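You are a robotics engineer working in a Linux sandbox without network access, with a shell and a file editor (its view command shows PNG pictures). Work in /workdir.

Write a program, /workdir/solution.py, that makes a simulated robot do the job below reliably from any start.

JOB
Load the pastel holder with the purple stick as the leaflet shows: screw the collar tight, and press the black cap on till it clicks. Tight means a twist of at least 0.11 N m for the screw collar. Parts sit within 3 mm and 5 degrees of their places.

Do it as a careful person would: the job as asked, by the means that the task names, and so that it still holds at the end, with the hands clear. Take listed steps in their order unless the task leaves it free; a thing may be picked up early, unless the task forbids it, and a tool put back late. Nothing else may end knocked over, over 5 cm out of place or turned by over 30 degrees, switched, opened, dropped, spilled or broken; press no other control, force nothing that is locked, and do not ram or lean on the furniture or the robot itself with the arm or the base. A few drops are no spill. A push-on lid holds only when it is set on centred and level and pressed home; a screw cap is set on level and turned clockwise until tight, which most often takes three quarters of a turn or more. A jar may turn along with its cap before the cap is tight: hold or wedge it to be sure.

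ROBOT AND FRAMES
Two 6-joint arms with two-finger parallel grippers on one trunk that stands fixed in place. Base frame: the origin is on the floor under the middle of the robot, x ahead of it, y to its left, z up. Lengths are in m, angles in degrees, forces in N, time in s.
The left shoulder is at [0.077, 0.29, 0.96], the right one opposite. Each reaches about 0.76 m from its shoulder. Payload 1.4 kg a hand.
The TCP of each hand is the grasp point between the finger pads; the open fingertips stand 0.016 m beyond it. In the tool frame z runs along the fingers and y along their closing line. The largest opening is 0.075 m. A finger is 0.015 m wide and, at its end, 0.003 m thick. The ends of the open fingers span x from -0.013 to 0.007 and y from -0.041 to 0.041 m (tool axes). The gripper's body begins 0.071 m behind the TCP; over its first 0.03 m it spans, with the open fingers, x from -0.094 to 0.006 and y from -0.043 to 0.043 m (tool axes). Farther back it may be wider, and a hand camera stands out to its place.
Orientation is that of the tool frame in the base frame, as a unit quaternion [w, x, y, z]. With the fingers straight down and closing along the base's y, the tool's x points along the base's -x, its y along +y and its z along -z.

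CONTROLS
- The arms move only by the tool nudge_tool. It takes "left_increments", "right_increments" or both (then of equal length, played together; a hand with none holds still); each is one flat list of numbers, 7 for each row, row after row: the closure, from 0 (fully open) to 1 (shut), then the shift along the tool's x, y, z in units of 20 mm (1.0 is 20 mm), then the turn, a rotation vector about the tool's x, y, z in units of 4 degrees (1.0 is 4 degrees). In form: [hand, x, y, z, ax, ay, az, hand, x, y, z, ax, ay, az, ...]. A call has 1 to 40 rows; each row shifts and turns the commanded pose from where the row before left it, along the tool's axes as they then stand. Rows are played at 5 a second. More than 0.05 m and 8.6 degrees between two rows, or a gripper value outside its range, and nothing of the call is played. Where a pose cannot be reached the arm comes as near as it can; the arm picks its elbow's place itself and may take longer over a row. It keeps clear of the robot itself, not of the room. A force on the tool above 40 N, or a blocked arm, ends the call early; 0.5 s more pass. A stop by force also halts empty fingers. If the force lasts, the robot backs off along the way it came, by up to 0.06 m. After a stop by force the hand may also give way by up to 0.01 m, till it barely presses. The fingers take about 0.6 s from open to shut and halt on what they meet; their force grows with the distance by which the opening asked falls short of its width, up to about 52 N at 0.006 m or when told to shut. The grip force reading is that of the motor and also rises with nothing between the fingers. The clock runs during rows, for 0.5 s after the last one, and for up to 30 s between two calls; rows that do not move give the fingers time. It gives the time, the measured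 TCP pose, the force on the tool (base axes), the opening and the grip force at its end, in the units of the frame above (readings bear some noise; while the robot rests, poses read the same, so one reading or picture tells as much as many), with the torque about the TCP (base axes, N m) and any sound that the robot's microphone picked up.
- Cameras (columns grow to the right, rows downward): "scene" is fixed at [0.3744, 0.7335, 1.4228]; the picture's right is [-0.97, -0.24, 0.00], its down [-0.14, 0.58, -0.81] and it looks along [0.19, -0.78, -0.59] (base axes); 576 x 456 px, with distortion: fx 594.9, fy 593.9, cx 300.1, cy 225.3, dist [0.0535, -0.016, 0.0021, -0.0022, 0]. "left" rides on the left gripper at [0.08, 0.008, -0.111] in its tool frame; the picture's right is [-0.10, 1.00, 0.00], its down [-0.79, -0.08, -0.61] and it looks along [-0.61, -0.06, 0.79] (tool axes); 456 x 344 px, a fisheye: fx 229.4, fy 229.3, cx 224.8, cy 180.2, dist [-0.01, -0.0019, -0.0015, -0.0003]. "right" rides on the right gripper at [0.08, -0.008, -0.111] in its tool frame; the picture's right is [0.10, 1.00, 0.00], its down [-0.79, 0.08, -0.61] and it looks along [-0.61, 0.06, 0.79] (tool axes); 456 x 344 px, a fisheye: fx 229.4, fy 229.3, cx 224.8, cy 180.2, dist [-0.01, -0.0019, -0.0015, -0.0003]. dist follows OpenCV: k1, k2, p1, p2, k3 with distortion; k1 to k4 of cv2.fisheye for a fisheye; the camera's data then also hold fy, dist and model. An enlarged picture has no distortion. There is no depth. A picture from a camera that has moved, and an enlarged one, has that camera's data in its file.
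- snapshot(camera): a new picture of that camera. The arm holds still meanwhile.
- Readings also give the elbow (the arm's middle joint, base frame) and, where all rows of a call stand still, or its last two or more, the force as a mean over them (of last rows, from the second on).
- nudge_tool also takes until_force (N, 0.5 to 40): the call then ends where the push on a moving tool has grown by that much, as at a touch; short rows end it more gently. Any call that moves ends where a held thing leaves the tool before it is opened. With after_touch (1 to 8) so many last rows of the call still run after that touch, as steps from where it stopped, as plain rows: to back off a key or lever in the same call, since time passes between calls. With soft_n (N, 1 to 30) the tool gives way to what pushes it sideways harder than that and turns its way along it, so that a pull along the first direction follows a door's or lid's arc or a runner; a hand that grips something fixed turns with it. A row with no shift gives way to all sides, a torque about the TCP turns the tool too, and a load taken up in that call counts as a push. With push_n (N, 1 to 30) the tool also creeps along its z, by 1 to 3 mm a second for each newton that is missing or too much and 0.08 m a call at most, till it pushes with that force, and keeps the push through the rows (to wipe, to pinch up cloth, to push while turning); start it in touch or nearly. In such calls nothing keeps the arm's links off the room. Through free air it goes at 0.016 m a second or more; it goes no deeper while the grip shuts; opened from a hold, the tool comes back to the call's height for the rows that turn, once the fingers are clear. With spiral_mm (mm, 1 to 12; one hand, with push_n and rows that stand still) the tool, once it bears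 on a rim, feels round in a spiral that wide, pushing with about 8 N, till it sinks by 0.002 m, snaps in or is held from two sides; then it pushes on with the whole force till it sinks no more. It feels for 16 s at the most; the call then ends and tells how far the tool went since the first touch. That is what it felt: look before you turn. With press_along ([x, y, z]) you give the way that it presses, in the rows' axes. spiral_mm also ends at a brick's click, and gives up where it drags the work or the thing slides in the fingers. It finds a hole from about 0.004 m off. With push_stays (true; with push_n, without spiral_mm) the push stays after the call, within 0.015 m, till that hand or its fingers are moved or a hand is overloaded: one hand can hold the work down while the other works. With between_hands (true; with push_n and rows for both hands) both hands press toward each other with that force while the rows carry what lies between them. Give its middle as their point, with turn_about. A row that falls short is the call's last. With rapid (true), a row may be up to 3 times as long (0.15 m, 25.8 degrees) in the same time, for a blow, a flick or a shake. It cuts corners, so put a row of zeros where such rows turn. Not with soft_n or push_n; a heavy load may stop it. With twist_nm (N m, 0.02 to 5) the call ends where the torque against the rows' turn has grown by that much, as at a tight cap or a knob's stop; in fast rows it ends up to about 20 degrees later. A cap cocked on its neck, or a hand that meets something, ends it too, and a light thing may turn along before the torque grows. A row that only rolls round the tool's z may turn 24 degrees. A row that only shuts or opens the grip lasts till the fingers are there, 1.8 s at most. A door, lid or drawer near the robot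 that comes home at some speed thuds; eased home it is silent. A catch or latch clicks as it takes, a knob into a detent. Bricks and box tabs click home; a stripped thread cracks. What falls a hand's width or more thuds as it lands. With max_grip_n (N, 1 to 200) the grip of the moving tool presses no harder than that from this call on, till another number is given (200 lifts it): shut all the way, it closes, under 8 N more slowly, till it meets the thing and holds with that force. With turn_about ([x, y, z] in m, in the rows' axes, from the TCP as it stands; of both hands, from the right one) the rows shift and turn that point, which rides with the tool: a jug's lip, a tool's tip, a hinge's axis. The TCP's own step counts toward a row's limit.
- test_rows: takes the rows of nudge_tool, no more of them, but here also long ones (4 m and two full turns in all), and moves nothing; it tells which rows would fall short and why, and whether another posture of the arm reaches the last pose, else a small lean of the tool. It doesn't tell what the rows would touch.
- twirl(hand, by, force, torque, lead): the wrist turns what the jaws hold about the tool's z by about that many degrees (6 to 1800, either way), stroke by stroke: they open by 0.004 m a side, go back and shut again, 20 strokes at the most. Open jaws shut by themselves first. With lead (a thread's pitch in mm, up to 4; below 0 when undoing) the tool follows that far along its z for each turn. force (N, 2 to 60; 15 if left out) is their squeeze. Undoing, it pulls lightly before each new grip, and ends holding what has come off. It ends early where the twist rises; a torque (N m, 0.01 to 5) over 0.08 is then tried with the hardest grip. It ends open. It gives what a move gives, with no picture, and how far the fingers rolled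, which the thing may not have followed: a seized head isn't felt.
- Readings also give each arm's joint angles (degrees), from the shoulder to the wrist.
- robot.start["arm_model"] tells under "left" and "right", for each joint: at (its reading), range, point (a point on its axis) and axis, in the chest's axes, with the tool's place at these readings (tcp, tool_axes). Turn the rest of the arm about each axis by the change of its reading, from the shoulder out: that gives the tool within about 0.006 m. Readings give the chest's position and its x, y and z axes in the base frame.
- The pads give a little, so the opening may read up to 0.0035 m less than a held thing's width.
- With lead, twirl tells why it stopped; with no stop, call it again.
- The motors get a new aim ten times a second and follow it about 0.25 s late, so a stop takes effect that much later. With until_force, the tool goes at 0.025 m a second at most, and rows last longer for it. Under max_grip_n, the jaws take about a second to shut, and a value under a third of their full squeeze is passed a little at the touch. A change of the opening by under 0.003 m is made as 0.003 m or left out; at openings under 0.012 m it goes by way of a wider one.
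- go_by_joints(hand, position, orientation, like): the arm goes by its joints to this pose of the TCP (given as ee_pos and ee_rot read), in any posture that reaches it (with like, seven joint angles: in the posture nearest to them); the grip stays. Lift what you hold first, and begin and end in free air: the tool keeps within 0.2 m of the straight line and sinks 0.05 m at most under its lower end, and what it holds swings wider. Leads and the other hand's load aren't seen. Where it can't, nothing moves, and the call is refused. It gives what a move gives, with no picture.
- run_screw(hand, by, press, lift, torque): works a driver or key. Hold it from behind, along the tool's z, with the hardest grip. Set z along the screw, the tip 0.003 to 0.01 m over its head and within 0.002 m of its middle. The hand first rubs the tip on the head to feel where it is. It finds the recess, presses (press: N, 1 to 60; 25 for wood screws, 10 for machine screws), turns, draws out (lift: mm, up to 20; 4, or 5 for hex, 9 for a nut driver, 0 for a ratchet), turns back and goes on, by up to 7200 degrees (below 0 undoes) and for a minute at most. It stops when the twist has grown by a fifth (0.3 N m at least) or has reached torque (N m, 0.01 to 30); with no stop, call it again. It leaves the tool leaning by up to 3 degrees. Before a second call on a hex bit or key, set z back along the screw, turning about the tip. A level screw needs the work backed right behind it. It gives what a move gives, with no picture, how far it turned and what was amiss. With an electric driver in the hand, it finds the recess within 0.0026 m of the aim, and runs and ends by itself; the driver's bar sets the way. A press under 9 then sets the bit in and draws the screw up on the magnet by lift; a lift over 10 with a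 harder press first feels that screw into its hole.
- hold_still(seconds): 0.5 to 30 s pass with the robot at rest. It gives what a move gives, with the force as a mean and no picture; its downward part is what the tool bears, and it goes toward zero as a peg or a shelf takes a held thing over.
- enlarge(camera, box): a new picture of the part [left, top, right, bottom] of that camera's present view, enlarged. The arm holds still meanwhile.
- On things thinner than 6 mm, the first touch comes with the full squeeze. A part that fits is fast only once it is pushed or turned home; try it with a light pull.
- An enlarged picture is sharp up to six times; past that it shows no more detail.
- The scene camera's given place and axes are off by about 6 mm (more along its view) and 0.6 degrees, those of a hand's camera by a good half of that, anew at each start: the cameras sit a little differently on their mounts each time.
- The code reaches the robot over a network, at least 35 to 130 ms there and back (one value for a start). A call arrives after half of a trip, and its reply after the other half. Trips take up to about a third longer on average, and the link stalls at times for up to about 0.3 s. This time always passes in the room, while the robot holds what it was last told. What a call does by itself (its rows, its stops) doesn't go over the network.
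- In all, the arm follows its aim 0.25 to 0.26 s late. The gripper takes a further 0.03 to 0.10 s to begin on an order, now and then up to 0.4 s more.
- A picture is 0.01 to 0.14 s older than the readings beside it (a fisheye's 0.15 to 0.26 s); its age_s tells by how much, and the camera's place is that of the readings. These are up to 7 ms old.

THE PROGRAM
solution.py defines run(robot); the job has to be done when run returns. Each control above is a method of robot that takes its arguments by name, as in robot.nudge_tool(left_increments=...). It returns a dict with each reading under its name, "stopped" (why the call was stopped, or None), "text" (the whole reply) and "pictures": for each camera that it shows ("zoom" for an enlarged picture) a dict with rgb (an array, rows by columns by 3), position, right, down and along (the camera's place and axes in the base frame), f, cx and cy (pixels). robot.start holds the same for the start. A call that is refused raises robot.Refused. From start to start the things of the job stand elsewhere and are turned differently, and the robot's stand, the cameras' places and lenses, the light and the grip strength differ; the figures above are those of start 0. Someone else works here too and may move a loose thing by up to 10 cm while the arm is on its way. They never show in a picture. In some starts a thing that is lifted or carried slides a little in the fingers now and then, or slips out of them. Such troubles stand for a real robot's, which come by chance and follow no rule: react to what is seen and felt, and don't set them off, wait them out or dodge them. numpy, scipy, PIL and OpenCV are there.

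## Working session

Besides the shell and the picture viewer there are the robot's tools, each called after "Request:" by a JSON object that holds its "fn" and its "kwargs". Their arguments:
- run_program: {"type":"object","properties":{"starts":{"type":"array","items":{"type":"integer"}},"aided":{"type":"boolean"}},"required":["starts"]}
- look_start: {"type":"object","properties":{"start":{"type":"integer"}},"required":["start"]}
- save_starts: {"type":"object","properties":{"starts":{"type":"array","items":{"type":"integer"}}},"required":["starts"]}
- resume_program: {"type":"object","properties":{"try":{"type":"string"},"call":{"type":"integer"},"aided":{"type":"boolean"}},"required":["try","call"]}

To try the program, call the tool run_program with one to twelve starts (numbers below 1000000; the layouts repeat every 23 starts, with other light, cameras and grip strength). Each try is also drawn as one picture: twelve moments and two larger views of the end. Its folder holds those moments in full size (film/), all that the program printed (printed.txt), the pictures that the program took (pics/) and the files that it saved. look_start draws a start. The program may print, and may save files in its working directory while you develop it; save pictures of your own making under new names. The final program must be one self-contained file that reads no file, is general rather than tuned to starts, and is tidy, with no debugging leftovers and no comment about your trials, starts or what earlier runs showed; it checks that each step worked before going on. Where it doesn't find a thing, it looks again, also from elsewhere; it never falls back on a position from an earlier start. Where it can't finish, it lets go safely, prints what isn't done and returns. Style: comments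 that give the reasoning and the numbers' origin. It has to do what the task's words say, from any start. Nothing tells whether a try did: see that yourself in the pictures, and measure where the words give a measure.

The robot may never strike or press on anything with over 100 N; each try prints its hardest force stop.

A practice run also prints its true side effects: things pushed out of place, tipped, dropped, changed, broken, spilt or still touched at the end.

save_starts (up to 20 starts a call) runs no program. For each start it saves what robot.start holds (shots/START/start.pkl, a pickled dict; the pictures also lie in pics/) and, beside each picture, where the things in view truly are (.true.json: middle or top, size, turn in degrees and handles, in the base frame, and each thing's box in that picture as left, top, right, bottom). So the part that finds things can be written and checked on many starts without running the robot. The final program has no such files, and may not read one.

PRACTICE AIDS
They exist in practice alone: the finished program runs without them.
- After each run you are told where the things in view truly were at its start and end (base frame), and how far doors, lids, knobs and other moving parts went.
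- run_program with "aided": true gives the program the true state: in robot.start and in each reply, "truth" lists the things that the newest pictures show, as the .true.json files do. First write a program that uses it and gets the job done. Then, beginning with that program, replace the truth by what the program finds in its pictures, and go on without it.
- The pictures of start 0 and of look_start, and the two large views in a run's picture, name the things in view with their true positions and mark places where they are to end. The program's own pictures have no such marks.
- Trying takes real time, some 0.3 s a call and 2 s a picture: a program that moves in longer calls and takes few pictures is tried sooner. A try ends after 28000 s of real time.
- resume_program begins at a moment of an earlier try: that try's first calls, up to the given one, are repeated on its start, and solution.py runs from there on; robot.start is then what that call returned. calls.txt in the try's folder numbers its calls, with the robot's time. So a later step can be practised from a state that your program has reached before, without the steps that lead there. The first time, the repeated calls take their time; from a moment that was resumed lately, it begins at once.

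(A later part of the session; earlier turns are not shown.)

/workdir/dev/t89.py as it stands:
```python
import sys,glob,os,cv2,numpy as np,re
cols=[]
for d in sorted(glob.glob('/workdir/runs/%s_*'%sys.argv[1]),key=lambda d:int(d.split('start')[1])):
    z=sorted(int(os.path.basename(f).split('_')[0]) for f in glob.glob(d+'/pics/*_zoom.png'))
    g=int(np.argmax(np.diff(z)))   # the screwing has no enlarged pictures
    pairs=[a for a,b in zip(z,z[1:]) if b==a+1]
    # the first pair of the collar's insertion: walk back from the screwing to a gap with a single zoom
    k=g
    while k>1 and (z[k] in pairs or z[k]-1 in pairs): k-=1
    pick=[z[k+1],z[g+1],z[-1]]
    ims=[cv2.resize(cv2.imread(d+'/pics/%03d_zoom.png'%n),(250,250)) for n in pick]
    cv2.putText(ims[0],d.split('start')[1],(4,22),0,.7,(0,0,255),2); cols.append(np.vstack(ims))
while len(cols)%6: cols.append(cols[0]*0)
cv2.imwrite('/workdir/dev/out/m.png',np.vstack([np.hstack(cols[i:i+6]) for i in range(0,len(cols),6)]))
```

```bash
cd /workdir; sed -n 1860,2320p solution.py
```

```text
        stack = {s: thing for s, thing in self.stack().items() if s is not shape}
        height = self.seated.get(shape, RESTS[shape])
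        part = self.on_axis(shape, height)
        arms = sorted(self.arms.values(), key=lambda a: norm(a.tool()[:3, 3] - part.at))
        if afresh:
            self.park(arms[1])
        for arm in arms:
            lens = self.rig.lens(arm.hand)
            if (afresh or norm(lens.eye - part.at) > 0.28 or unit(lens.eye - part.at)[2] < np.sin(14 * DEG)
                    or not lens.sees(np.array([part.end(-1), part.end(1)])).all()):
                heading, dip = (60, 40) if afresh else (45, 25)
                self.peer(arm, part.at, -arm.side * heading * DEG, 0.22, dip * DEG)
                self.orient(arm.hand)
        guesses = [(self.on_axis(shape, height + higher * MM), spread(np.array(shifts) * MM, tilt * DEG))
                   for higher, shifts, tilt in ((0, (0.4, 0.4, 1.5), 1), (9, (2, 2, 3), 8), (18, (2, 2, 3), 8))]
        part = self.measure(arms[0], stack, guesses, True)
        height = -np.inf if part is None else (part.at - stack[BARREL].at) @ stack[BARREL].axis
        return (part, height) if height > SEATS[shape] - 3 * MM else (None, None)


# ---------------------------------------------------------------- the job

# Where each part's close fit begins: its height on the part, the part whose top it meets there,
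# and how nearly it is aimed at that: about half of what the gap and the chamfers allow.
FITS = {COLLET: (-0.014, BARREL, 0.7 * MM), STICK: (-0.0275, COLLET, 0.6 * MM),
        COLLAR: (0.0045, STICK, 0.45 * MM), CAP: (-0.018, COLLAR, 0.5 * MM)}
GRIP_FORCE = {COLLET: 20, STICK: 12, COLLAR: 25, CAP: 20}
VAIN = 7.0  # the cost of laying a part down so that it still cannot go in; useful plans cost less
PITCH_OF_THREAD = 1.5 * MM
WIDE = 0.060  # the opening with which the fingers come to the holder
TIGHT = 0.25  # N m as read: the 0.11 that is asked, up to 0.1 for the wrist's own friction, and a margin


class Job(Room):
    """The steps of the job."""

    def __init__(self, robot):
        super().__init__(robot)
        self.offered = set()  # the parts that were last taken to the holder
        self.tries = 0

    # ------------------------------------------------------------ planning

    def plan(self, part, may_insert=True, bold=False):
        """(cost, arm, grasp on the part, grasp where it goes, None or the part where it is laid down).

        A part goes straight into the holder if one grasp serves at both ends. Else it is first laid
        down on a free spot, turned so that the next grasp will.
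        """
        shape, arms = part.shape, list(self.arms.values())
        obstacles, grasps = self.things(shape), GRASPS[shape]
        # To go in, a hold must keep the shut fingers off the holder till the part is 7 mm from its seat.
        seat = self.on_axis(shape, RESTS[shape] + 0.007)
        under = [self.on_axis(s, SEATS[s]) for s in (BARREL, *PARTS[:PARTS.index(shape)])]
        fitting = ((clearance(seat.T @ grasps[:, 0], hand_solids(2 * shape.radius), under) > 1.5 * MM)
                   & (np.abs(grasps[:, 0, 2, 1]) < 0.7))
        puts = np.array([1.5 * grasp_costs(arm, seat, self.around(shape), fitting, upward=True)
                         + sight_costs(arm, shape) for arm in arms])
        takes = np.array([grasp_costs(arm, part, obstacles, np.ones(len(grasps), bool), bold) for arm in arms])

        def best(takes, goals):
            total = takes.min(2) + goals.min(2) + HOLD_COSTS[shape]
            a, k = np.unravel_index(total.argmin(), total.shape)
            return total[a, k], arms[a], grasps[k, takes[a, k].argmin()], grasps[k, goals[a, k].argmin()]

        plans = [(*best(takes, puts + (0 if may_insert else np.inf)), None)]
        if plans[0][0] > 1.6:
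            useful = np.isfinite(takes.min(2)) | np.isfinite(puts.min(2))
            for rest in self.resting_places(shape, obstacles):
                lays = np.array([grasp_costs(arm, rest, obstacles, rows, bold) for arm, rows in zip(arms, useful)])
                cost, *plan = best(takes, lays)
                rolls = 0.3 * (rest.axis[2] < 0.5)
                plans.append((cost + 1.0 + rolls + min(2 * best(lays, puts)[0], VAIN), *plan, rest))
        return min(plans, key=lambda plan: plan[0])

    def resting_places(self, shape, obstacles):
        """The part upright and lying in each direction, on the free spot that is easiest for each arm."""
        spots = apply(self.rig.board, grid([-0.08, -0.06, -0.03, 0.0], np.arange(-0.18, 0.19, 0.02), 0).reshape(-1, 3))
        room = np.min([o.gap(spots + 0.01 * UP) for o in obstacles[1:]], 0)
        for arm in self.arms.values():
            reach = np.linalg.norm((spots - arm.base)[:, :2], axis=1)
            spot = spots[np.argmin(np.abs(reach - 0.36) + 8 * np.maximum(0.06 - room, 0))]
            for axis in (UP, *(level(heading) for heading in np.radians(np.arange(0, 360, 45)))):
                yield resting(shape, spot, axis, BOARD_Z)

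    # ------------------------------------------------------------ taking and laying down

    def take(self, arm, part, grasp, bold):
        shape = part.shape
        T = part.T @ grasp
        self.park(self.other(arm))
        arm.closure = 1 - opening_for(span(shape, grasp), bold) / OPEN
        self.travel(arm, shifted(T, 0.045 * way_out(T)))
        self.orient(arm.hand)
        for distance in (0.03, 0.008):  # a second look, for it may be moved while the hand is on its way
            found = self.confirm(arm, part)
            if found is None or norm(found.at - part.at) > 0.012 or angle(found.axis, part.axis) > 12 * DEG:
                del self.loose[shape]
                raise Trouble(f'the {shape.name} is no longer where it was')
            T = shifted(turned(T, swing(part.axis, found.axis), part.at), found.at - part.at)
            part = self.loose[shape] = found
            arm.move(shifted(T, distance * way_out(T)), step=0.008)
        arm.aim(PAD * UP, apply(T, PAD * UP), 1.0 * MM)
        if arm.sink(PAD * UP, apply(T, PAD * UP)[2]) > 4 * MM:
            raise arm.failure(T, f'is held up over the {shape.name}')
        del self.loose[shape]
        arm.grip(0, GRIP_FORCE[shape], rows=6)
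        held = part.moved(inverse(arm.tool()))
        # The pads have centred it and set it square to the closing line.
        square = np.array([1, 0, 1]) if abs(held.axis[1]) < 0.7 else np.array([0, 1, 0])
        self.held[arm] = standing(shape, held.at * [1, 0, 1], held.axis * square)
        if not self.holds(arm):
            raise arm.failure(T, f'has missed the {shape.name}')
        arm.back_off(0.04 * UP)

    def check_hold(self, arm):
        if not self.holds(arm):
            raise Trouble(f'the {self.held[arm].shape.name} is not in the fingers')

    def let_go(self, arm):
        self.held.pop(arm, None)
        width = arm.opening
        if arm.closure == 1 and width > 5 * MM:
            arm.grip(width + 0.008, rows=2)
            arm.grip(width + SPARE, rows=1)
        arm.back_off(0.05 * way_out(arm.tool()))

    def holding_pose(self, arm, near, point, goal, axis):
        """The tool pose, turned like near, that has the held part along the axis and a point of it at the goal."""
        T = turned(near, swing(self.held[arm].moved(near).axis, axis), near[:3, 3])
        return shifted(T, goal - apply(T, point))

    def lay(self, arm, rest, grasp):
        middle = self.held[arm].at
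        T = self.holding_pose(arm, rest.T @ grasp, middle, rest.at, rest.axis)
        self.travel(arm, shifted(T, 0.04 * UP))
        self.orient(arm.hand)
        self.check_hold(arm)
        arm.move(shifted(T, 0.008 * UP), step=0.006)
        arm.sink(middle, rest.at[2] - 0.5 * MM)
        self.let_go(arm)
        self.offered.discard(rest.shape)
        self.laid[rest.shape] = rest.at

    def lay_aside(self, arm):
        """Lays the held part, if there is one, down in whichever way is easiest."""
        if not self.holds(arm):
            return
        held = self.held[arm]
        shape, obstacles = held.shape, self.things()
        # The row of grasps that is most like the present hold has the same axis and middle in the tool frame.
        in_hand = np.linalg.inv(GRASPS[shape][:, 0])
        row = np.argmin(np.linalg.norm(in_hand[:, :3, 2] - held.axis, axis=1)
                        + 10 * np.linalg.norm(in_hand[:, :3, 3] - held.at, axis=1))
        costs = [(grasp_costs(arm, rest, obstacles, np.arange(len(in_hand)) == row, bold=True)[row], rest)
                 for rest in self.resting_places(shape, obstacles)]
        spins, rest = min(costs, key=lambda option: option[0].min())
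        self.lay(arm, rest, GRASPS[shape][row, spins.argmin()])

    def withdraw(self, arm):
        arm.relax()
        if self.holds(arm):
            arm.back_off(0.04 * UP)
        elif arm in self.held or arm.tool()[2, 3] < 0.93:
            self.let_go(arm)

    def recover(self):
        """After a mishap: lays down what is still held, from afar if it fails from here, and takes both hands away."""
        for arm in sorted(self.arms.values(), key=self.holds):
            for step in (self.withdraw, self.lay_aside, self.park, self.lay_aside, self.park):
                try:
                    step(arm)
                except MISHAPS as trouble:
                    print(trouble)

    # ------------------------------------------------------------ putting in

    def insert(self, arm, grasp):
        """Sets the held part in or on the holder and lets go."""
        shape = self.held[arm].shape
        near = self.on_axis(shape, SEATS[shape]).T @ grasp
        height, mate, play = FITS[shape]
        stack = self.stack()
        top = max(stack.values(), key=lambda part: part.end(1)[2])

        def hover(gap):
            return self.holding_pose(arm, near, self.held[arm].end(-1), top.end(1) + gap * UP, UP)

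        self.rig.sounds.clear()
        self.travel(arm, hover(0.028))
        self.orient(arm.hand)
        self.watch(arm, stack[mate].end(1))
        aims = misses = unseen = 0
        for _ in range(20):
            self.check_hold(arm)
            unseen = 0 if self.gauge(arm, stack) else unseen + 1
            if unseen > 1:
                raise Trouble(f'the {shape.name} is not seen as it should be in the fingers')
            held, tool = self.held[arm], arm.tool()
            if held.moved(tool).axis[2] < 0:
                raise Trouble(f'the {shape.name} is upside down')
            tip, mouth = held.at + height * held.axis, stack[mate].end(1)
            above = apply(tool, held.end(-1))[2] - top.end(1)[2]
            if above > 0.02 or angle(held.moved(tool).axis, UP) > (3 if above > 0 else 6) * DEG:
                arm.move(shifted(tool, max(0.008 - above, 0) * UP), hover(0.012), step=0.004)
            elif shape in (COLLAR, CAP) and above > 0:  # these first pass over the stick, with 4 mm of room or more
                arm.aim(held.end(-1), top.end(1), 1.2 * MM)
                arm.sink(held.end(-1), top.end(1)[2] - 0.003)
                arm.move(self.holding_pose(arm, near, tip, mouth + 0.006 * UP, UP), step=0.003)
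            elif aims < 2 and arm.miss(tip, mouth) > (1.2 + 0.4 * aims) * play:
                arm.aim(tip, mouth, play)
                aims += 1
            else:
                if misses > 1:  # the measurement itself may be off: feel round it
                    arm.aim(tip, mouth + 1.5 * play * level(2.2 * misses), 0.35 * MM)
                if arm.sink(tip, mouth[2] - 0.005) < 2 * MM:
                    break
                arm.rise(0.006)
                aims, misses = 0, misses + 1
        else:
            raise Trouble(f'the {shape.name} does not go on')
        # On down, till it is nearly seated or the fingers nearly touch the holder.
        T = self.holding_pose(arm, near, held.at, flat(mouth) + (stack[BARREL].at[2] + RESTS[shape]) * UP, UP)
        for gap in np.arange(1 * MM, arm.tool()[2, 3] - T[2, 3] - 1 * MM, 1 * MM):
            if clearance(shifted(T, gap * UP)[None], hand_solids(arm.opening), stack.values())[0] > 1.5 * MM:
                arm.move(shifted(T, gap * UP), step=0.003)
                break
        self.let_go(arm)

    def sits(self, shape):
        """Looks whether the part sits in its place. One that sits wrongly is noted, to be taken off again."""
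        for afresh in (False, True):
            part, height = self.seat_of(shape, afresh)
            if part is not None and height < RESTS[shape] + 2 * MM and part.axis[2] > 0:
                self.seated[shape] = RESTS[shape]
                return True
        self.seated.pop(shape, None)
        if part is not None:
            self.loose[shape] = part
        return False

    def shift(self, shape, may_insert):
        """Takes the part and puts it in the holder or on a better spot."""
        part = self.find(shape)
        for bold in (False, True):
            cost, arm, grasp, goal_grasp, rest = self.plan(part, may_insert, bold)
            if cost < VAIN:
                break
        if not np.isfinite(cost):
            del self.loose[shape]
            raise Trouble(f'no hand can take the {shape.name} where it is')
        self.take(arm, part, grasp, bold)
        if rest is None:
            self.offered.add(shape)
            self.insert(arm, goal_grasp)
        else:
            self.lay(arm, rest, goal_grasp)
            self.find(shape)

    def fit(self, shape):
        """Takes the part from wherever it is into the holder."""
        while not (shape in self.offered and shape not in self.loose and self.sits(shape)):
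            self.count_try()
            self.track_board()
            self.shift(shape, True)

    def make_room(self):
        """Moves those parts to a free spot that the holder would hem in once it has grown."""
        for index, shape in enumerate(PARTS):
            if shape in self.loose and index > 0:
                now = self.loose, self.seated
                self.loose = {s: part for s, part in self.loose.items() if s in PARTS[index:]}
                self.seated = {s: SEATS[s] for s in (BARREL, *PARTS[:index])}
                later = self.plan(self.loose[shape])[0]
                self.loose, self.seated = now
                if not np.isfinite(later) and np.isfinite(self.plan(self.loose[shape], False)[0]):
                    self.shift(shape, False)

    # ------------------------------------------------------------ screwing and pressing

    def hold_on(self, shape, heading, lean):
        """The tool where it holds a part that is on the holder."""
        return self.stack()[shape].T @ grasp_pose(HOLD_HEIGHTS[shape][0], lean, heading)

    def approach(self, arm, T):
        """Brings the open hand near a pose at the holder, and checks there where it truly is."""
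        self.park(self.other(arm))
        arm.closure = 1 - WIDE / OPEN
        self.travel(arm, shifted(T, 0.045 * way_out(T)))
        self.orient(arm.hand)

    def sweep(self, leans, most):
        """The arm and lean that can turn the collar farthest, with the first and last heading."""
        headings = np.radians(np.arange(110, -111, -5))
        options = []
        for arm in self.arms.values():
            for lean in leans:
                poses = np.array([self.hold_on(COLLAR, heading, lean) for heading in headings])
                costs = pose_costs(arm, poses, WIDE, self.around(), way_out(poses))
                for first, last in zip(*np.triu_indices(len(headings), 3)):
                    turn = headings[first] - headings[last]
                    if turn <= most + DEG:
                        cost = 0.3 * costs[first:last + 1].max() - turn
                        options.append((cost, arm, lean, headings[first], headings[last]))
        cost, *best = min(options, key=lambda option: option[0])
        if not np.isfinite(cost):
            raise Trouble('no hand can turn the collar')
        return best

    def screw(self):
        """Runs the collar down, stroke by stroke. The barrel is loose in its socket: a push on the
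        collar keeps it from turning along.
        """
        arm, lean, first, last = self.sweep(np.radians([35, 45]), 115 * DEG)
        arc = [self.hold_on(COLLAR, heading, lean) for heading in np.arange(first, last - DEG, -5 * DEG)]
        self.approach(arm, arc[-1])
        self.approach(arm, arc[0])
        left = self.seated[COLLAR] - SEATS[COLLAR]
        strokes = int(np.ceil(1.08 * left / PITCH_OF_THREAD * 2 * np.pi / (first - last)))
        push = wrench(arc[0], PAD * UP, -9 * UP)
        for stroke in range(strokes):
            arm.move(*(arc[::-1] if stroke else arc[:1]), turn=7 * DEG)
            arm.grip(0, 200, rows=2)
            arm.press(push, 0.25, 1)
            arm.follow(arm.line(*arc[1:], turn=6 * DEG), push)
            arm.press(push, 0.75, 0)
            arm.grip(WIDE, rows=1)
            self.seated[COLLAR] -= left / strokes
        self.let_go(arm)

    def tighten(self, wedge):
        """Jams the barrel in its socket by tipping it, and turns in small steps. True once the collar resists.

        It is tipped sideways, where the joints' friction swallows least of the push. With 4 N to
        each N m, the side force and the moment just cancel at the soft wrist.
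        """
        arm, lean, first, last = self.sweep(np.radians([30, 35, 40]), 60 * DEG)
        T, ahead = self.hold_on(COLLAR, first, lean), level(first)
        self.approach(arm, T)
        arm.move(T, step=0.008)
        arm.grip(0, 200, rows=2)
        push = wrench(T, PAD * UP, 4 * ahead - 12 * UP + 4 * wedge * np.cross(UP, ahead), -wedge * ahead)
        arm.press(push, 0.15, 0.6)
        for _ in range(2):
            arm.press(push, 1, 1)
        twists = [0.0, 0.0]
        while min(twists[-2:]) < TIGHT and 5 * DEG * len(twists) < first - last + 12 * DEG:
            wedged = arm.tool()
            middle = apply(wedged, PAD * UP)
            axis = unit(middle - self.stack()[BARREL].end(-1))
            arm.follow(arm.line(turned(wedged, rot(-5 * DEG * axis), middle), turn=1.7 * DEG), push)
            twists.append(arm.reading('ft_torque')[2])
        arm.press(push, 0.75, 0)
        arm.grip(WIDE, rows=1)
        self.let_go(arm)
        return min(twists[-2:]) >= TIGHT

    def fasten(self):
        """Sets the collar on and screws it, till it is felt to be tight and seen to be down."""
        while True:
            self.count_try()
            if COLLAR not in self.seated:
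                self.fit(COLLAR)
            self.track_board()
            if self.seated[COLLAR] > SEATS[COLLAR] + 0.1 * MM:
                self.screw()
            tight = any(self.tighten(wedge) for wedge in (1.2, 1.5))
            height = self.seat_of(COLLAR, False)[1] or self.seat_of(COLLAR, True)[1]
            if height is None:
                del self.seated[COLLAR]
                raise Trouble('the collar is not seen on the barrel')
            if tight and height < SEATS[COLLAR] + 0.8 * MM:
                self.seated[COLLAR] = SEATS[COLLAR]
                return
            self.seated[COLLAR] = np.clip(height, SEATS[COLLAR] + 0.5 * MM, RESTS[COLLAR])

    def clicked(self):
        return any('snap' in sound or 'click' in sound for sound in self.rig.sounds)

    def press_cap(self):
        """Holds the cap by its wall and presses it down, harder and harder, till it clicks."""
        options = [(arm, self.hold_on(CAP, azimuth(self.stack()[CAP].at - arm.base), lean))
                   for lean in np.radians(np.arange(10, 55, 5)) for arm in self.arms.values()]
        # The more upright the hand, the less its soft wrist gives way.
        costs = [pose_costs(arm, T[None], WIDE, self.around(), way_out(T))[0] + 2 * angle(T[:3, 2], -UP)
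                 for arm, T in options]
        if not np.isfinite(min(costs)):
            raise Trouble('no hand can press the cap')
        arm, T = options[np.argmin(costs)]
        self.approach(arm, T)
        arm.move(T, step=0.006)
        arm.grip(0, 30, rows=5)
        # What would bend the wrist by over 6 degrees if pressed straight down goes along the fingers.
        most = 6 * DEG * STIFFNESS[PITCH] / abs(arm.rates(arm.read_joints(), PAD * UP)[2, PITCH])
        for force in range(6, 31, 3):  # push fits take 6 to 30 N
            down = min(force, most)
            push = wrench(T, PAD * UP, (force - down) * T[:3, 2] - down * UP)
            arm.press(push, 1, 1)
            if self.clicked():
                break
        arm.press(push, 0.75, 0)
        self.let_go(arm)

    def close(self):
        """Sets the cap on and presses it, till it has been heard to click."""
        while not (CAP in self.seated and self.clicked()):
            self.count_try()
            self.fit(CAP)
            self.track_board()
            self.press_cap()

    # ------------------------------------------------------------ the whole

    def count_try(self):
        self.tries += 1
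        if self.tries > 30:
            raise GiveUp('too much has gone wrong')

    def persist(self, step, *arguments):
        """Does the step, beginning anew after each mishap."""
        self.tries = 0
        while True:
            try:
                return step(*arguments)
            except MISHAPS as trouble:
                print(trouble)
                self.recover()
                self.count_try()


def run(robot):
    job = Job(robot)
    steps = [('finding the parts', job.find, COLLET),
             ('making room', job.make_room),
             ('putting the collet in', job.fit, COLLET),
             ('putting the purple stick in', job.fit, STICK),
             ('screwing the collar on tight', job.fasten),
             ('pressing the cap on', job.close)]
    try:
        job.locate_board()
    except MISHAPS as trouble:
        print(f'Nothing is done: {trouble}.')
        return
    try:
        while steps:
            job.persist(*steps[0][1:])
            steps.pop(0)
    except GiveUp as reason:
        print(f'Not done, as {reason}:', ', '.join(name for name, *_ in steps))
    job.recover()
```

Request:
{"fn": "run_program", "kwargs": {"starts": [137,139,140,141,142,143,144,145,146,182,184,160]}}

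```text
start 137: the program ran to its end; ended at 917 s after 511 calls; force stops 0; side effects: none; picture: runs/053_start137/film.png
truly, at the start (base frame, m): collet middle [0.469, 0.0, 0.762], turned -80.0 degrees; purple pastel stick middle [0.516, 0.191, 0.775], turned -108.0 degrees; screw collar middle [0.423, 0.03, 0.763], turned 70.0 degrees; holder cap middle [0.585, -0.072, 0.762], turned 150.0 degrees; orange pastel stick middle [0.487, 0.125, 0.775], turned -90.0 degrees; teal pastel stick middle [0.487, 0.225, 0.775], turned -90.0 degrees; holder barrel middle [0.517, 0.05, 0.8], turned -90.0 degrees; loading board middle [0.487, 0.05, 0.76], turned -90.0 degrees
truly, at the end (base frame, m): screw collar middle [0.517, 0.05, 0.861], turned -128.0 degrees; holder cap middle [0.517, 0.05, 0.887], turned -16.0 degrees; teal pastel stick middle [0.488, 0.225, 0.775], turned -90.0 degrees; orange pastel stick middle [0.488, 0.125, 0.775], turned -90.0 degrees
the collar is no longer where it was

start 139: the program ran to its end; ended at 801 s after 429 calls; force stops 0; side effects: none; picture: runs/053_start139/film.png
truly, at the start (base frame, m): collet middle [0.39, -0.039, 0.762], turned 70.0 degrees; purple pastel stick middle [0.488, 0.288, 0.775], turned 94.0 degrees; screw collar middle [0.344, 0.058, 0.763], turned 62.0 degrees; holder cap middle [0.42, -0.149, 0.754], turned -132.0 degrees; orange pastel stick middle [0.437, 0.175, 0.775], turned -90.0 degrees; holder barrel middle [0.467, 0.1, 0.8], turned -90.0 degrees; teal pastel stick middle [0.437, 0.275, 0.775], turned -90.0 degrees; loading board middle [0.437, 0.1, 0.76], turned -90.0 degrees
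truly, at the end (base frame, m): screw collar middle [0.467, 0.1, 0.861], turned -141.0 degrees; holder cap middle [0.467, 0.1, 0.887], turned 161.0 degrees; teal pastel stick middle [0.437, 0.275, 0.775], turned -90.0 degrees; orange pastel stick middle [0.437, 0.175, 0.775], turned -90.0 degrees; red duster middle [0.419, -0.603, 0.754], its own corners [[0.502, -0.542, 0.741], [0.498, -0.656, 0.741], [0.428, -0.717, 0.741], [0.298, -0.573, 0.741]], 42% lying open; holder barrel middle [0.467, 0.1, 0.8], turned 54.0 degrees; loading board middle [0.437, 0.1, 0.76], turned -90.0 degrees

start 140: the program ran to its end; ended at 744 s after 432 calls; force stops 0; side effects: none; picture: runs/053_start140/film.png
truly, at the start (base frame, m): collet middle [0.44, -0.296, 0.754], turned 147.0 degrees; purple pastel stick middle [0.449, 0.109, 0.775], turned 121.0 degrees; screw collar middle [0.415, -0.187, 0.763], turned -74.0 degrees; holder cap middle [0.508, -0.259, 0.762], turned 49.0 degrees; orange pastel stick middle [0.487, 0.025, 0.775], turned -90.0 degrees; teal pastel stick middle [0.487, 0.125, 0.775], turned -90.0 degrees; holder barrel middle [0.517, -0.05, 0.8], turned -90.0 degrees; loading board middle [0.487, -0.05, 0.76], turned -90.0 degrees
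truly, at the end (base frame, m): screw collar middle [0.517, -0.05, 0.861], turned 97.0 degrees; holder cap middle [0.517, -0.05, 0.887], turned -142.0 degrees; yellow painting shirt middle [0.472, 0.585, 0.764], its own corners (two of the hem, then the upper outer ends) [[0.447, 0.612, 0.741], [0.434, 0.564, 0.742], [0.496, 0.494, 0.741], [0.377, 0.663, 0.743]], the middle of its top edge [0.474, 0.626, 0.741], 25% lying open; teal pastel stick middle [0.487, 0.126, 0.775], turned -90.0 degrees

start 141: the program ran to its end; ended at 708 s after 402 calls; force stops 0; side effects: none; picture: runs/053_start141/film.png
truly, at the start (base frame, m): collet middle [0.475, -0.028, 0.762], turned -131.0 degrees; purple pastel stick middle [0.391, 0.175, 0.775], turned 81.0 degrees; screw collar middle [0.483, -0.09, 0.763], turned 124.0 degrees; holder cap middle [0.567, -0.114, 0.762], turned -97.0 degrees; orange pastel stick middle [0.487, 0.125, 0.775], turned -90.0 degrees; teal pastel stick middle [0.487, 0.225, 0.775], turned -90.0 degrees; holder barrel middle [0.517, 0.05, 0.8], turned -90.0 degrees; loading board middle [0.487, 0.05, 0.76], turned -90.0 degrees
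truly, at the end (base frame, m): screw collar middle [0.517, 0.05, 0.861], turned -78.0 degrees; holder cap middle [0.517, 0.05, 0.887], turned -159.0 degrees; teal pastel stick middle [0.487, 0.225, 0.775], turned -90.0 degrees; orange pastel stick middle [0.488, 0.125, 0.775], turned -90.0 degrees; red duster middle [0.469, -0.653, 0.754], its own corners [[0.552, -0.592, 0.741], [0.549, -0.706, 0.741], [0.478, -0.767, 0.741], [0.348, -0.623, 0.741]], 42% lying open

start 142: the program ran to its end; ended at 816 s after 451 calls; force stops 0; side effects: none; picture: runs/053_start142/film.png
truly, at the start (base frame, m): collet middle [0.467, 0.023, 0.762], turned 132.0 degrees; purple pastel stick middle [0.437, 0.2, 0.775], turned -143.0 degrees; screw collar middle [0.624, -0.03, 0.756], turned -91.0 degrees; holder cap middle [0.393, -0.01, 0.762], turned 42.0 degrees; orange pastel stick middle [0.487, 0.125, 0.775], turned -90.0 degrees; teal pastel stick middle [0.487, 0.225, 0.775], turned -90.0 degrees; holder barrel middle [0.517, 0.05, 0.8], turned -90.0 degrees; loading board middle [0.487, 0.05, 0.76], turned -90.0 degrees
truly, at the end (base frame, m): screw collar middle [0.517, 0.05, 0.861], turned -24.0 degrees; holder cap middle [0.517, 0.05, 0.887], turned -98.0 degrees; teal pastel stick middle [0.488, 0.226, 0.775], turned -90.0 degrees; orange pastel stick middle [0.488, 0.126, 0.775], turned -90.0 degrees

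start 143: the program ran to its end; ended at 693 s after 396 calls; force stops 0; side effects: none; picture: runs/053_start143/film.png
truly, at the start (base frame, m): collet middle [0.406, -0.128, 0.762], turned -86.0 degrees; purple pastel stick middle [0.537, 0.09, 0.775], turned -108.0 degrees; screw collar middle [0.538, -0.064, 0.763], turned 100.0 degrees; holder cap middle [0.439, -0.081, 0.762], turned 34.0 degrees; orange pastel stick middle [0.487, 0.075, 0.775], turned -90.0 degrees; holder barrel middle [0.517, 0.0, 0.8], turned -90.0 degrees; teal pastel stick middle [0.487, 0.175, 0.775], turned -90.0 degrees; loading board middle [0.487, 0.0, 0.76], turned -90.0 degrees
truly, at the end (base frame, m): screw collar middle [0.517, 0.0, 0.861], turned -165.0 degrees; holder cap middle [0.517, 0.0, 0.887], turned 178.0 degrees; teal pastel stick middle [0.488, 0.175, 0.775], turned -90.0 degrees

start 144: the program ran to its end; ended at 776 s after 454 calls; force stops 0; side effects: none; picture: runs/053_start144/film.png
truly, at the start (base frame, m): collet middle [0.448, -0.153, 0.762], turned 146.0 degrees; purple pastel stick middle [0.5, 0.043, 0.775], turned -117.0 degrees; screw collar middle [0.525, -0.157, 0.763], turned -28.0 degrees; holder cap middle [0.495, -0.27, 0.762], turned -162.0 degrees; teal pastel stick middle [0.537, 0.075, 0.775], turned -90.0 degrees; orange pastel stick middle [0.537, -0.025, 0.775], turned -90.0 degrees; holder barrel middle [0.567, -0.1, 0.8], turned -90.0 degrees; loading board middle [0.537, -0.1, 0.76], turned -90.0 degrees
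truly, at the end (base frame, m): screw collar middle [0.568, -0.1, 0.861], turned 125.0 degrees; holder cap middle [0.568, -0.1, 0.887], turned -82.0 degrees; yellow painting shirt middle [0.521, 0.535, 0.764], its own corners (two of the hem, then the upper outer ends) [[0.497, 0.562, 0.741], [0.484, 0.514, 0.742], [0.546, 0.444, 0.741], [0.426, 0.613, 0.743]], the middle of its top edge [0.524, 0.576, 0.741], 25% lying open

start 145: the program ran to its end; ended at 724 s after 403 calls; force stops 0; side effects: none; picture: runs/053_start145/film.png
truly, at the start (base frame, m): collet middle [0.52, -0.161, 0.762], turned -56.0 degrees; purple pastel stick middle [0.447, 0.054, 0.775], turned 62.0 degrees; screw collar middle [0.505, -0.11, 0.763], turned -38.0 degrees; holder cap middle [0.399, -0.181, 0.754], turned 176.0 degrees; teal pastel stick middle [0.537, 0.075, 0.775], turned -90.0 degrees; holder barrel middle [0.567, -0.1, 0.8], turned -90.0 degrees; orange pastel stick middle [0.537, -0.025, 0.775], turned -90.0 degrees; loading board middle [0.537, -0.1, 0.76], turned -90.0 degrees
truly, at the end (base frame, m): screw collar middle [0.567, -0.1, 0.861], turned 150.0 degrees; holder cap middle [0.567, -0.1, 0.887], turned -77.0 degrees; yellow painting shirt middle [0.522, 0.535, 0.764], its own corners (two of the hem, then the upper outer ends) [[0.497, 0.562, 0.741], [0.484, 0.514, 0.742], [0.546, 0.444, 0.741], [0.427, 0.613, 0.743]], the middle of its top edge [0.524, 0.576, 0.741], 25% lying open

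start 146: the program ran to its end; ended at 927 s after 544 calls; force stops 0; side effects: none; picture: runs/053_start146/film.png
truly, at the start (base frame, m): collet middle [0.399, -0.147, 0.75], turned 90.0 degrees; purple pastel stick middle [0.468, 0.147, 0.775], turned 60.0 degrees; screw collar middle [0.439, -0.037, 0.763], turned 8.0 degrees; holder cap middle [0.51, -0.123, 0.762], turned -27.0 degrees; orange pastel stick middle [0.537, 0.075, 0.775], turned -90.0 degrees; teal pastel stick middle [0.537, 0.175, 0.775], turned -90.0 degrees; holder barrel middle [0.567, 0.0, 0.8], turned -90.0 degrees; loading board middle [0.537, 0.0, 0.76], turned -90.0 degrees; red duster middle [0.519, -0.703, 0.754], its own corners [[0.602, -0.642, 0.741], [0.599, -0.756, 0.741], [0.528, -0.817, 0.741], [0.398, -0.673, 0.741]], 42% lying open
truly, at the end (base frame, m): screw collar middle [0.568, 0.001, 0.861], turned -111.0 degrees; holder cap middle [0.568, 0.001, 0.887], turned -121.0 degrees; teal pastel stick middle [0.537, 0.176, 0.775], turned -90.0 degrees
the collet is no longer where it was

start 182: the program ran to its end; ended at 709 s after 412 calls; force stops 0; side effects: none; picture: runs/053_start182/film.png
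truly, at the start (base frame, m): collet middle [0.553, -0.121, 0.762], turned -45.0 degrees; purple pastel stick middle [0.508, 0.164, 0.775], turned 144.0 degrees; screw collar middle [0.522, -0.21, 0.763], turned 84.0 degrees; holder cap middle [0.407, -0.103, 0.754], turned 143.0 degrees; orange pastel stick middle [0.537, 0.075, 0.775], turned -90.0 degrees; teal pastel stick middle [0.537, 0.175, 0.775], turned -90.0 degrees; holder barrel middle [0.567, 0.0, 0.8], turned -90.0 degrees; loading board middle [0.537, 0.0, 0.76], turned -90.0 degrees
truly, at the end (base frame, m): screw collar middle [0.567, 0.0, 0.861], turned -87.0 degrees; holder cap middle [0.567, 0.0, 0.887], turned -136.0 degrees; teal pastel stick middle [0.537, 0.175, 0.775], turned -90.0 degrees

start 184: the program ran to its end; ended at 813 s after 468 calls; force stops 0; side effects: none; picture: runs/053_start184/film.png
truly, at the start (base frame, m): collet middle [0.523, 0.067, 0.762], turned -34.0 degrees; purple pastel stick middle [0.651, 0.21, 0.775], turned -68.0 degrees; screw collar middle [0.517, -0.136, 0.76], turned -56.0 degrees; holder cap middle [0.482, -0.055, 0.762], turned -81.0 degrees; orange pastel stick middle [0.587, 0.175, 0.775], turned -90.0 degrees; holder barrel middle [0.617, 0.1, 0.8], turned -90.0 degrees; loading board middle [0.587, 0.1, 0.76], turned -90.0 degrees; teal pastel stick middle [0.587, 0.275, 0.775], turned -90.0 degrees
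truly, at the end (base frame, m): screw collar middle [0.617, 0.1, 0.861], turned -165.0 degrees; holder cap middle [0.617, 0.1, 0.887], turned -154.0 degrees
the collet is no longer where it was

start 160: the program ran to its end; ended at 766 s after 433 calls; force stops 0; side effects: none; picture: runs/053_start160/film.png
truly, at the start (base frame, m): collet middle [0.469, 0.0, 0.762], turned -80.0 degrees; purple pastel stick middle [0.516, 0.191, 0.775], turned -108.0 degrees; screw collar middle [0.423, 0.03, 0.763], turned 70.0 degrees; holder cap middle [0.585, -0.072, 0.762], turned 150.0 degrees; orange pastel stick middle [0.487, 0.125, 0.775], turned -90.0 degrees; teal pastel stick middle [0.487, 0.225, 0.775], turned -90.0 degrees; holder barrel middle [0.517, 0.05, 0.8], turned -90.0 degrees; loading board middle [0.487, 0.05, 0.76], turned -90.0 degrees
truly, at the end (base frame, m): screw collar middle [0.517, 0.05, 0.861], turned -128.0 degrees; holder cap middle [0.517, 0.05, 0.887], turned 60.0 degrees; teal pastel stick middle [0.487, 0.225, 0.775], turned -90.0 degrees
```

```bash
cd /workdir; python3 dev/t89.py 053; for d in runs/052_* runs/053_*; do echo -n "$d: "; grep -o -i -E "snap[a-z]*|click[a-z]*|thud[a-z]*|crack[a-z]*" $d/calls.txt | sort | uniq -c | tr '\n' ' '; echo; done; ls runs/053_start160; head -c 1200 runs/053_start160/calls.txt
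```

```text
runs/052_start124:      45 snapshot 
runs/052_start125:      52 snapshot 
runs/052_start126:      63 snapshot 
runs/052_start127:      48 snapshot 
runs/052_start128:      49 snapshot 
runs/052_start129:      47 snapshot 
runs/052_start130:      45 snapshot 
runs/052_start131:      50 snapshot 
runs/052_start132:      43 snapshot 
runs/052_start133:      48 snapshot 
runs/052_start134:      77 snapshot 
runs/052_start135:      58 snapshot 
runs/053_start137:      66 snapshot 
runs/053_start139:      50 snapshot 
runs/053_start140:      49 snapshot 
runs/053_start141:      46 snapshot 
runs/053_start142:      50 snapshot 
runs/053_start143:      44 snapshot 
runs/053_start144:      55 snapshot 
runs/053_start145:      43 snapshot 
runs/053_start146:      62 snapshot 
runs/053_start160:      52 snapshot 
runs/053_start182:      45 snapshot 
runs/053_start184:      60 snapshot 
calls.txt
film
film.png
pics
printed.txt
solution.py
1 0.1 s snapshot
2 0.9 s snapshot
3 6.2 s nudge_tool
4 6.9 s go_by_joints
5 9.2 s nudge_tool
6 9.9 s go_by_joints
7 10.0 s enlarge
8 10.1 s snapshot
9 12.8 s nudge_tool
10 13.5 s go_by_joints
11 13.6 s snapshot
12 16.4 s nudge_tool
13 17.2 s go_by_joints
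14 17.3 s snapshot
15 21.7 s nudge_tool
16 22.5 s go_by_joints
17 27.4 s nudge_tool
18 28.2 s go_by_joints
19 28.3 s enlarge
20 28.4 s snapshot
21 30.8 s nudge_tool
22 31.6 s go_by_joints
23 31.7 s snapshot
24 34.7 s nudge_tool
25 35.5 s go_by_joints
26 35.6 s snapshot
27 40.2 s nudge_tool
28 41.0 s go_by_joints
29 41.1 s snapshot
30 48.4 s nudge_tool
31 49.1 s go_by_joints
32 49.2 s snapshot
33 49.3 s enlarge
34 52.8 s nudge_tool
35 53.5 s go_by_joints
36 53.6 s snapshot
37 53.7 s enlarge
38 60.7 s nudge_tool
39 61.5 s go_by_joints
40 67.0 s nudge_tool
41 67.7 s go_by_joints
42 67.8 s snapshot
43 67.9 s enlarge
44 71.3 s nudge_tool
45 72.1 s go_by_joints
46 72.2 s snapshot
47 72.3 s enlarge
48 80.7 s nudge_tool
49 81.4 s go_by_joints
50 86.7 s nudge_tool
51 87.5 s go_by_joints
52 87.5 s snapshot
53 87.6 s enlarge
54 91.1 s nudge_tool
55 92.0 s go_by_joints
56 92.1 s snapshot
57 92.2 s enlarge
58 101.3 s nudge_tool
59 102.1 s go_by
```

View /workdir/dev/out/m.png

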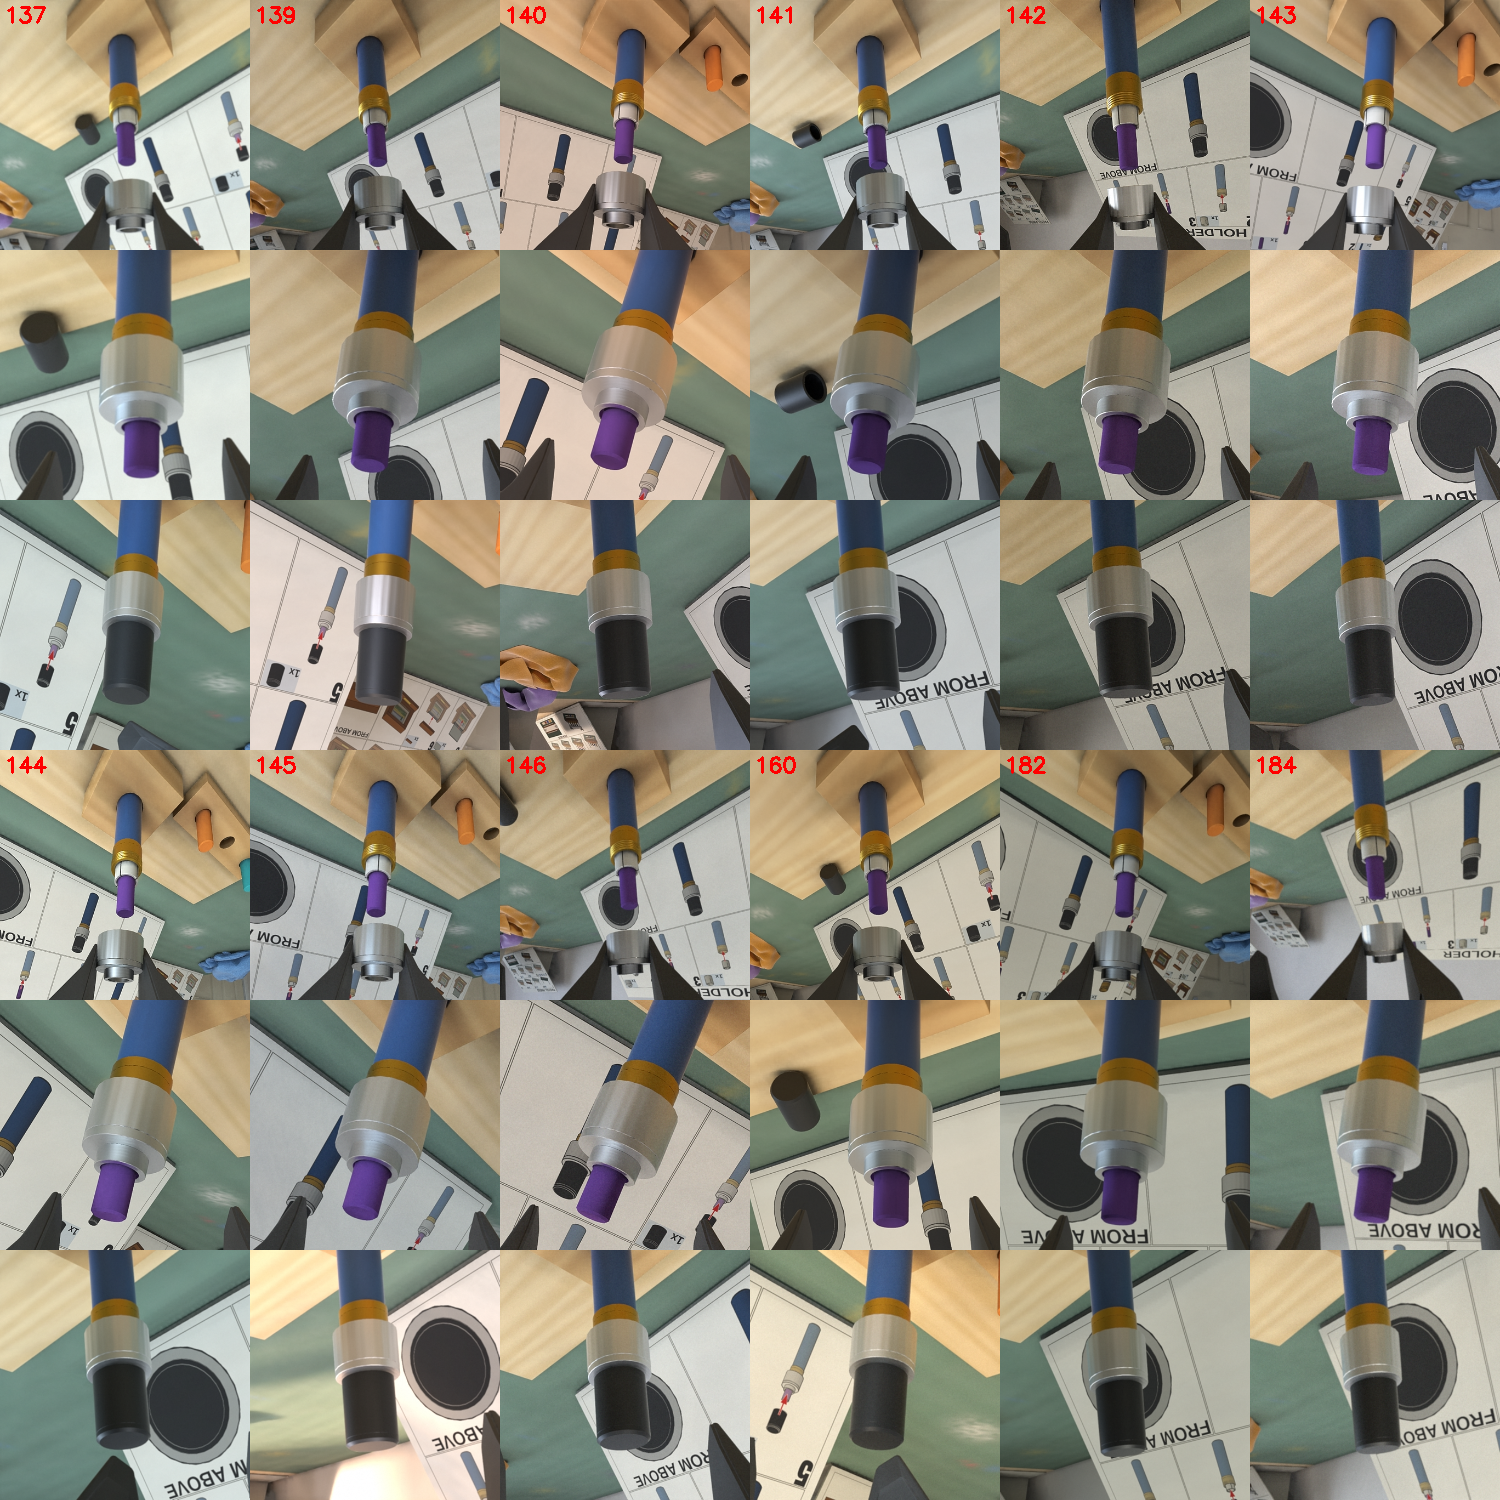

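```bash
cd /workdir; cat > dev/t95.py <<'E'
import sys,glob,json,cv2,numpy as np
rows=[]
for d in sys.argv[1:]:
    fs=sorted(glob.glob(d+'/pics/*scene.png'))
    print(d,len(fs),[f.split('/')[-1][:4] for f in fs])
E
python3 dev/t95.py runs/052_start134 runs/052_start135 runs/053_start137 runs/053_start146 runs/053_start184 runs/052_start126; ls runs/053_start137/film; ls runs/053_start137/pics | head -20
```

```text
runs/052_start134 19 ['000_', '001_', '002_', '036_', '041_', '048_', '063_', '071_', '089_', '135_', '142_', '197_', '267_', '381_', '394_', '398_', '404_', '423_', '483_']
runs/052_start135 13 ['000_', '001_', '002_', '036_', '046_', '083_', '137_', '193_', '274_', '394_', '406_', '431_', '497_']
runs/053_start137 15 ['000_', '001_', '002_', '037_', '086_', '090_', '156_', '219_', '233_', '249_', '260_', '323_', '429_', '477_', '538_']
runs/053_start146 14 ['000_', '001_', '002_', '035_', '079_', '119_', '133_', '160_', '215_', '236_', '304_', '385_', '503_', '571_']
runs/053_start184 13 ['000_', '001_', '002_', '035_', '082_', '094_', '121_', '183_', '241_', '247_', '311_', '431_', '494_']
runs/052_start126 15 ['000_', '001_', '002_', '035_', '079_', '104_', '140_', '199_', '258_', '367_', '389_', '394_', '414_', '419_', '479_']
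00_0s.png
01_24s.png
02_71s.png
03_112s.png
04_181s.png
05_247s.png
06_352s.png
07_459s.png
08_575s.png
09_678s.png
10_794s.png
11_917s.png
000_left.json
000_left.png
000_right.json
000_right.png
000_scene.json
000_scene.png
001_scene.json
001_scene.png
002_scene.json
002_scene.png
008_zoom.json
008_zoom.png
009_left.json
009_left.png
014_left.json
014_left.png
018_left.json
018_left.png
025_zoom.json
025_zoom.png
```

```bash
cd /workdir; cat > dev/t95.py <<'E'
import glob,cv2,numpy as np
sel={'052_start134':None,'052_start135':None,'053_start137':None,'053_start146':None,'053_start184':None}
rows=[]
for d in sel:
    fs=sorted(glob.glob('runs/'+d+'/pics/*scene.png'))[3:]
    ims=[]
    pick={'052_start134':[0,1,2,3,4],'052_start135':[0,1,2,3,4],'053_start137':[0,3,4,5,6],'053_start146':[0,1,2,3,4],'053_start184':[0,1,2,3,4]}[d]
    for k in pick:
        im=cv2.imread(fs[k])[130:370,130:450].copy()
        cv2.putText(im,d[-3:]+' '+fs[k].split('/')[-1][:3],(3,18),0,0.6,(0,0,255),2)
        ims.append(im)
    rows.append(np.hstack(ims))
cv2.imwrite('dev/out/mv.png',np.vstack(rows))
E
python3 dev/t95.py
```

```text
(no output)
```

View /workdir/dev/out/mv.png

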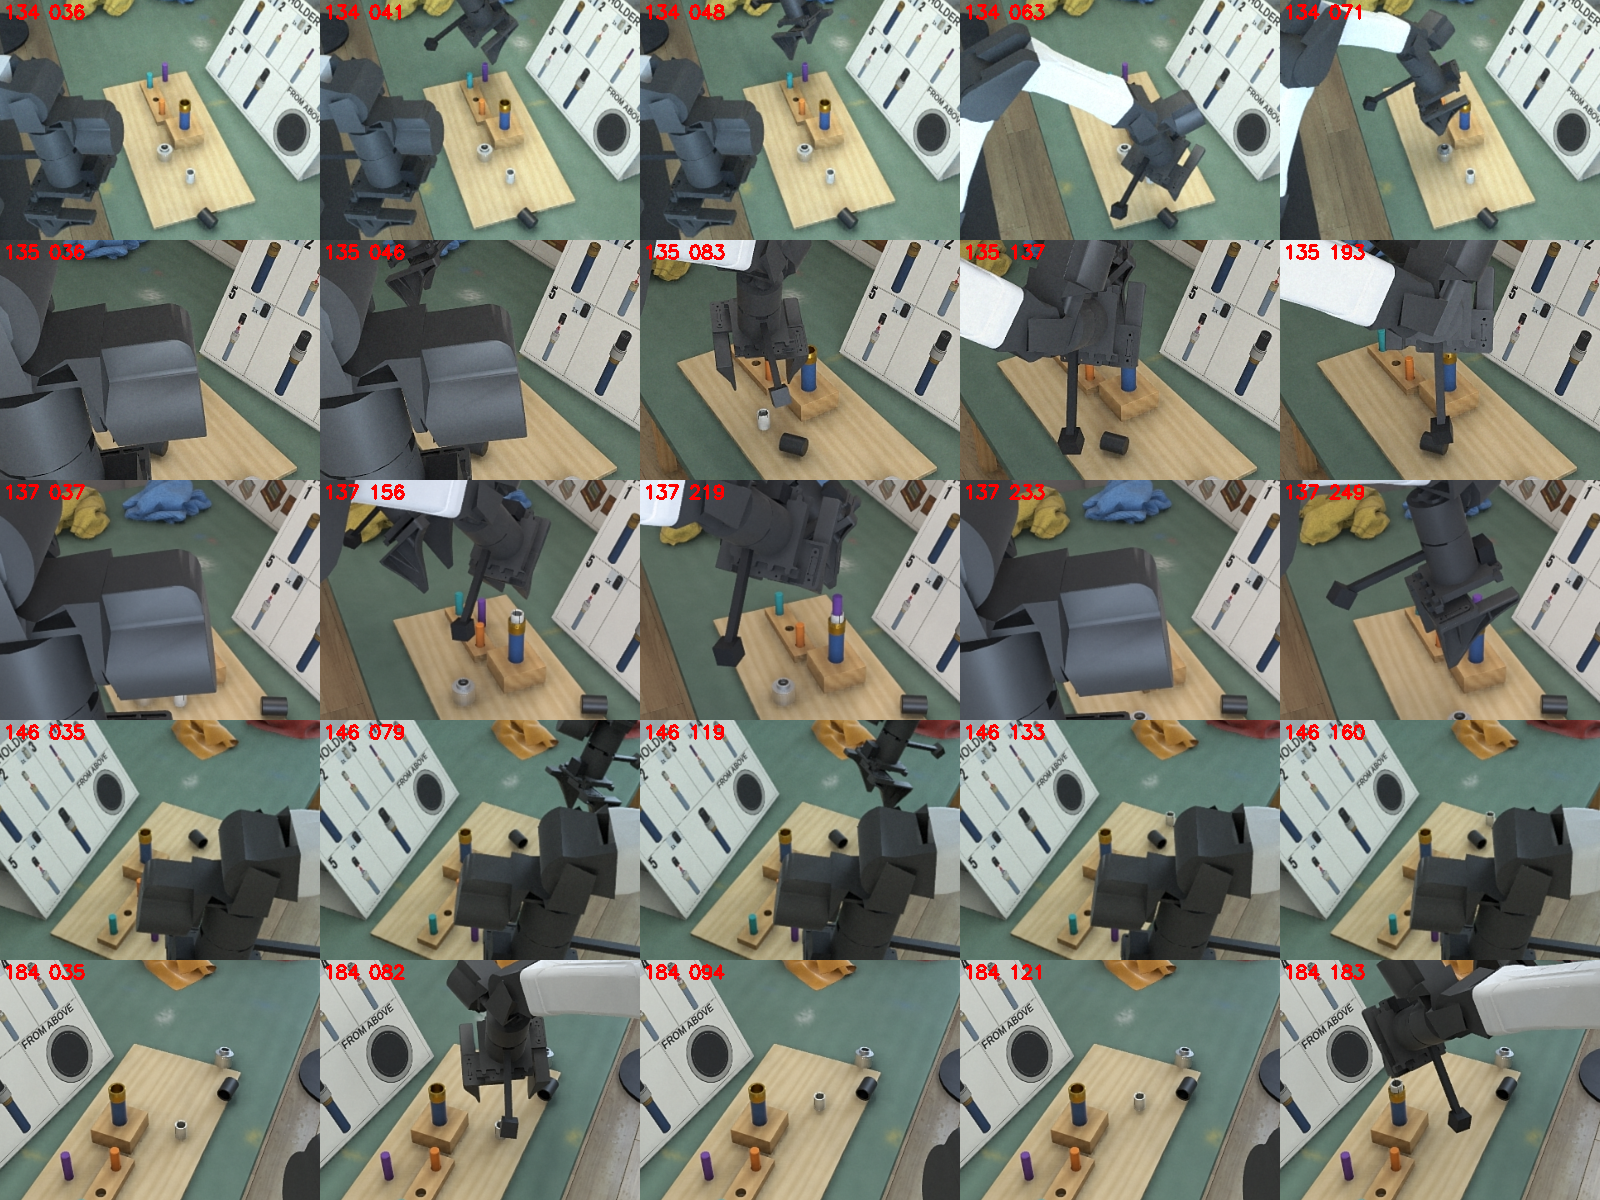

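```bash
cd /workdir; cat > dev/t95.py <<'E'
import glob,cv2,numpy as np
rows=[]
for d,pick in {'052_start134':['381','394','398','423'],'052_start135':['274','394','406','431'],'052_start126':['258','367','394','419']}.items():
    ims=[]
    for k in pick:
        im=cv2.imread(f'runs/{d}/pics/{k}_scene.png')[110:440,100:500].copy()
        cv2.putText(im,d[-3:]+' '+k,(3,18),0,0.6,(0,0,255),2)
        ims.append(im)
    rows.append(np.hstack(ims))
cv2.imwrite('dev/out/mv.png',np.vstack(rows))
E
python3 dev/t95.py
```

```text
(no output)
```

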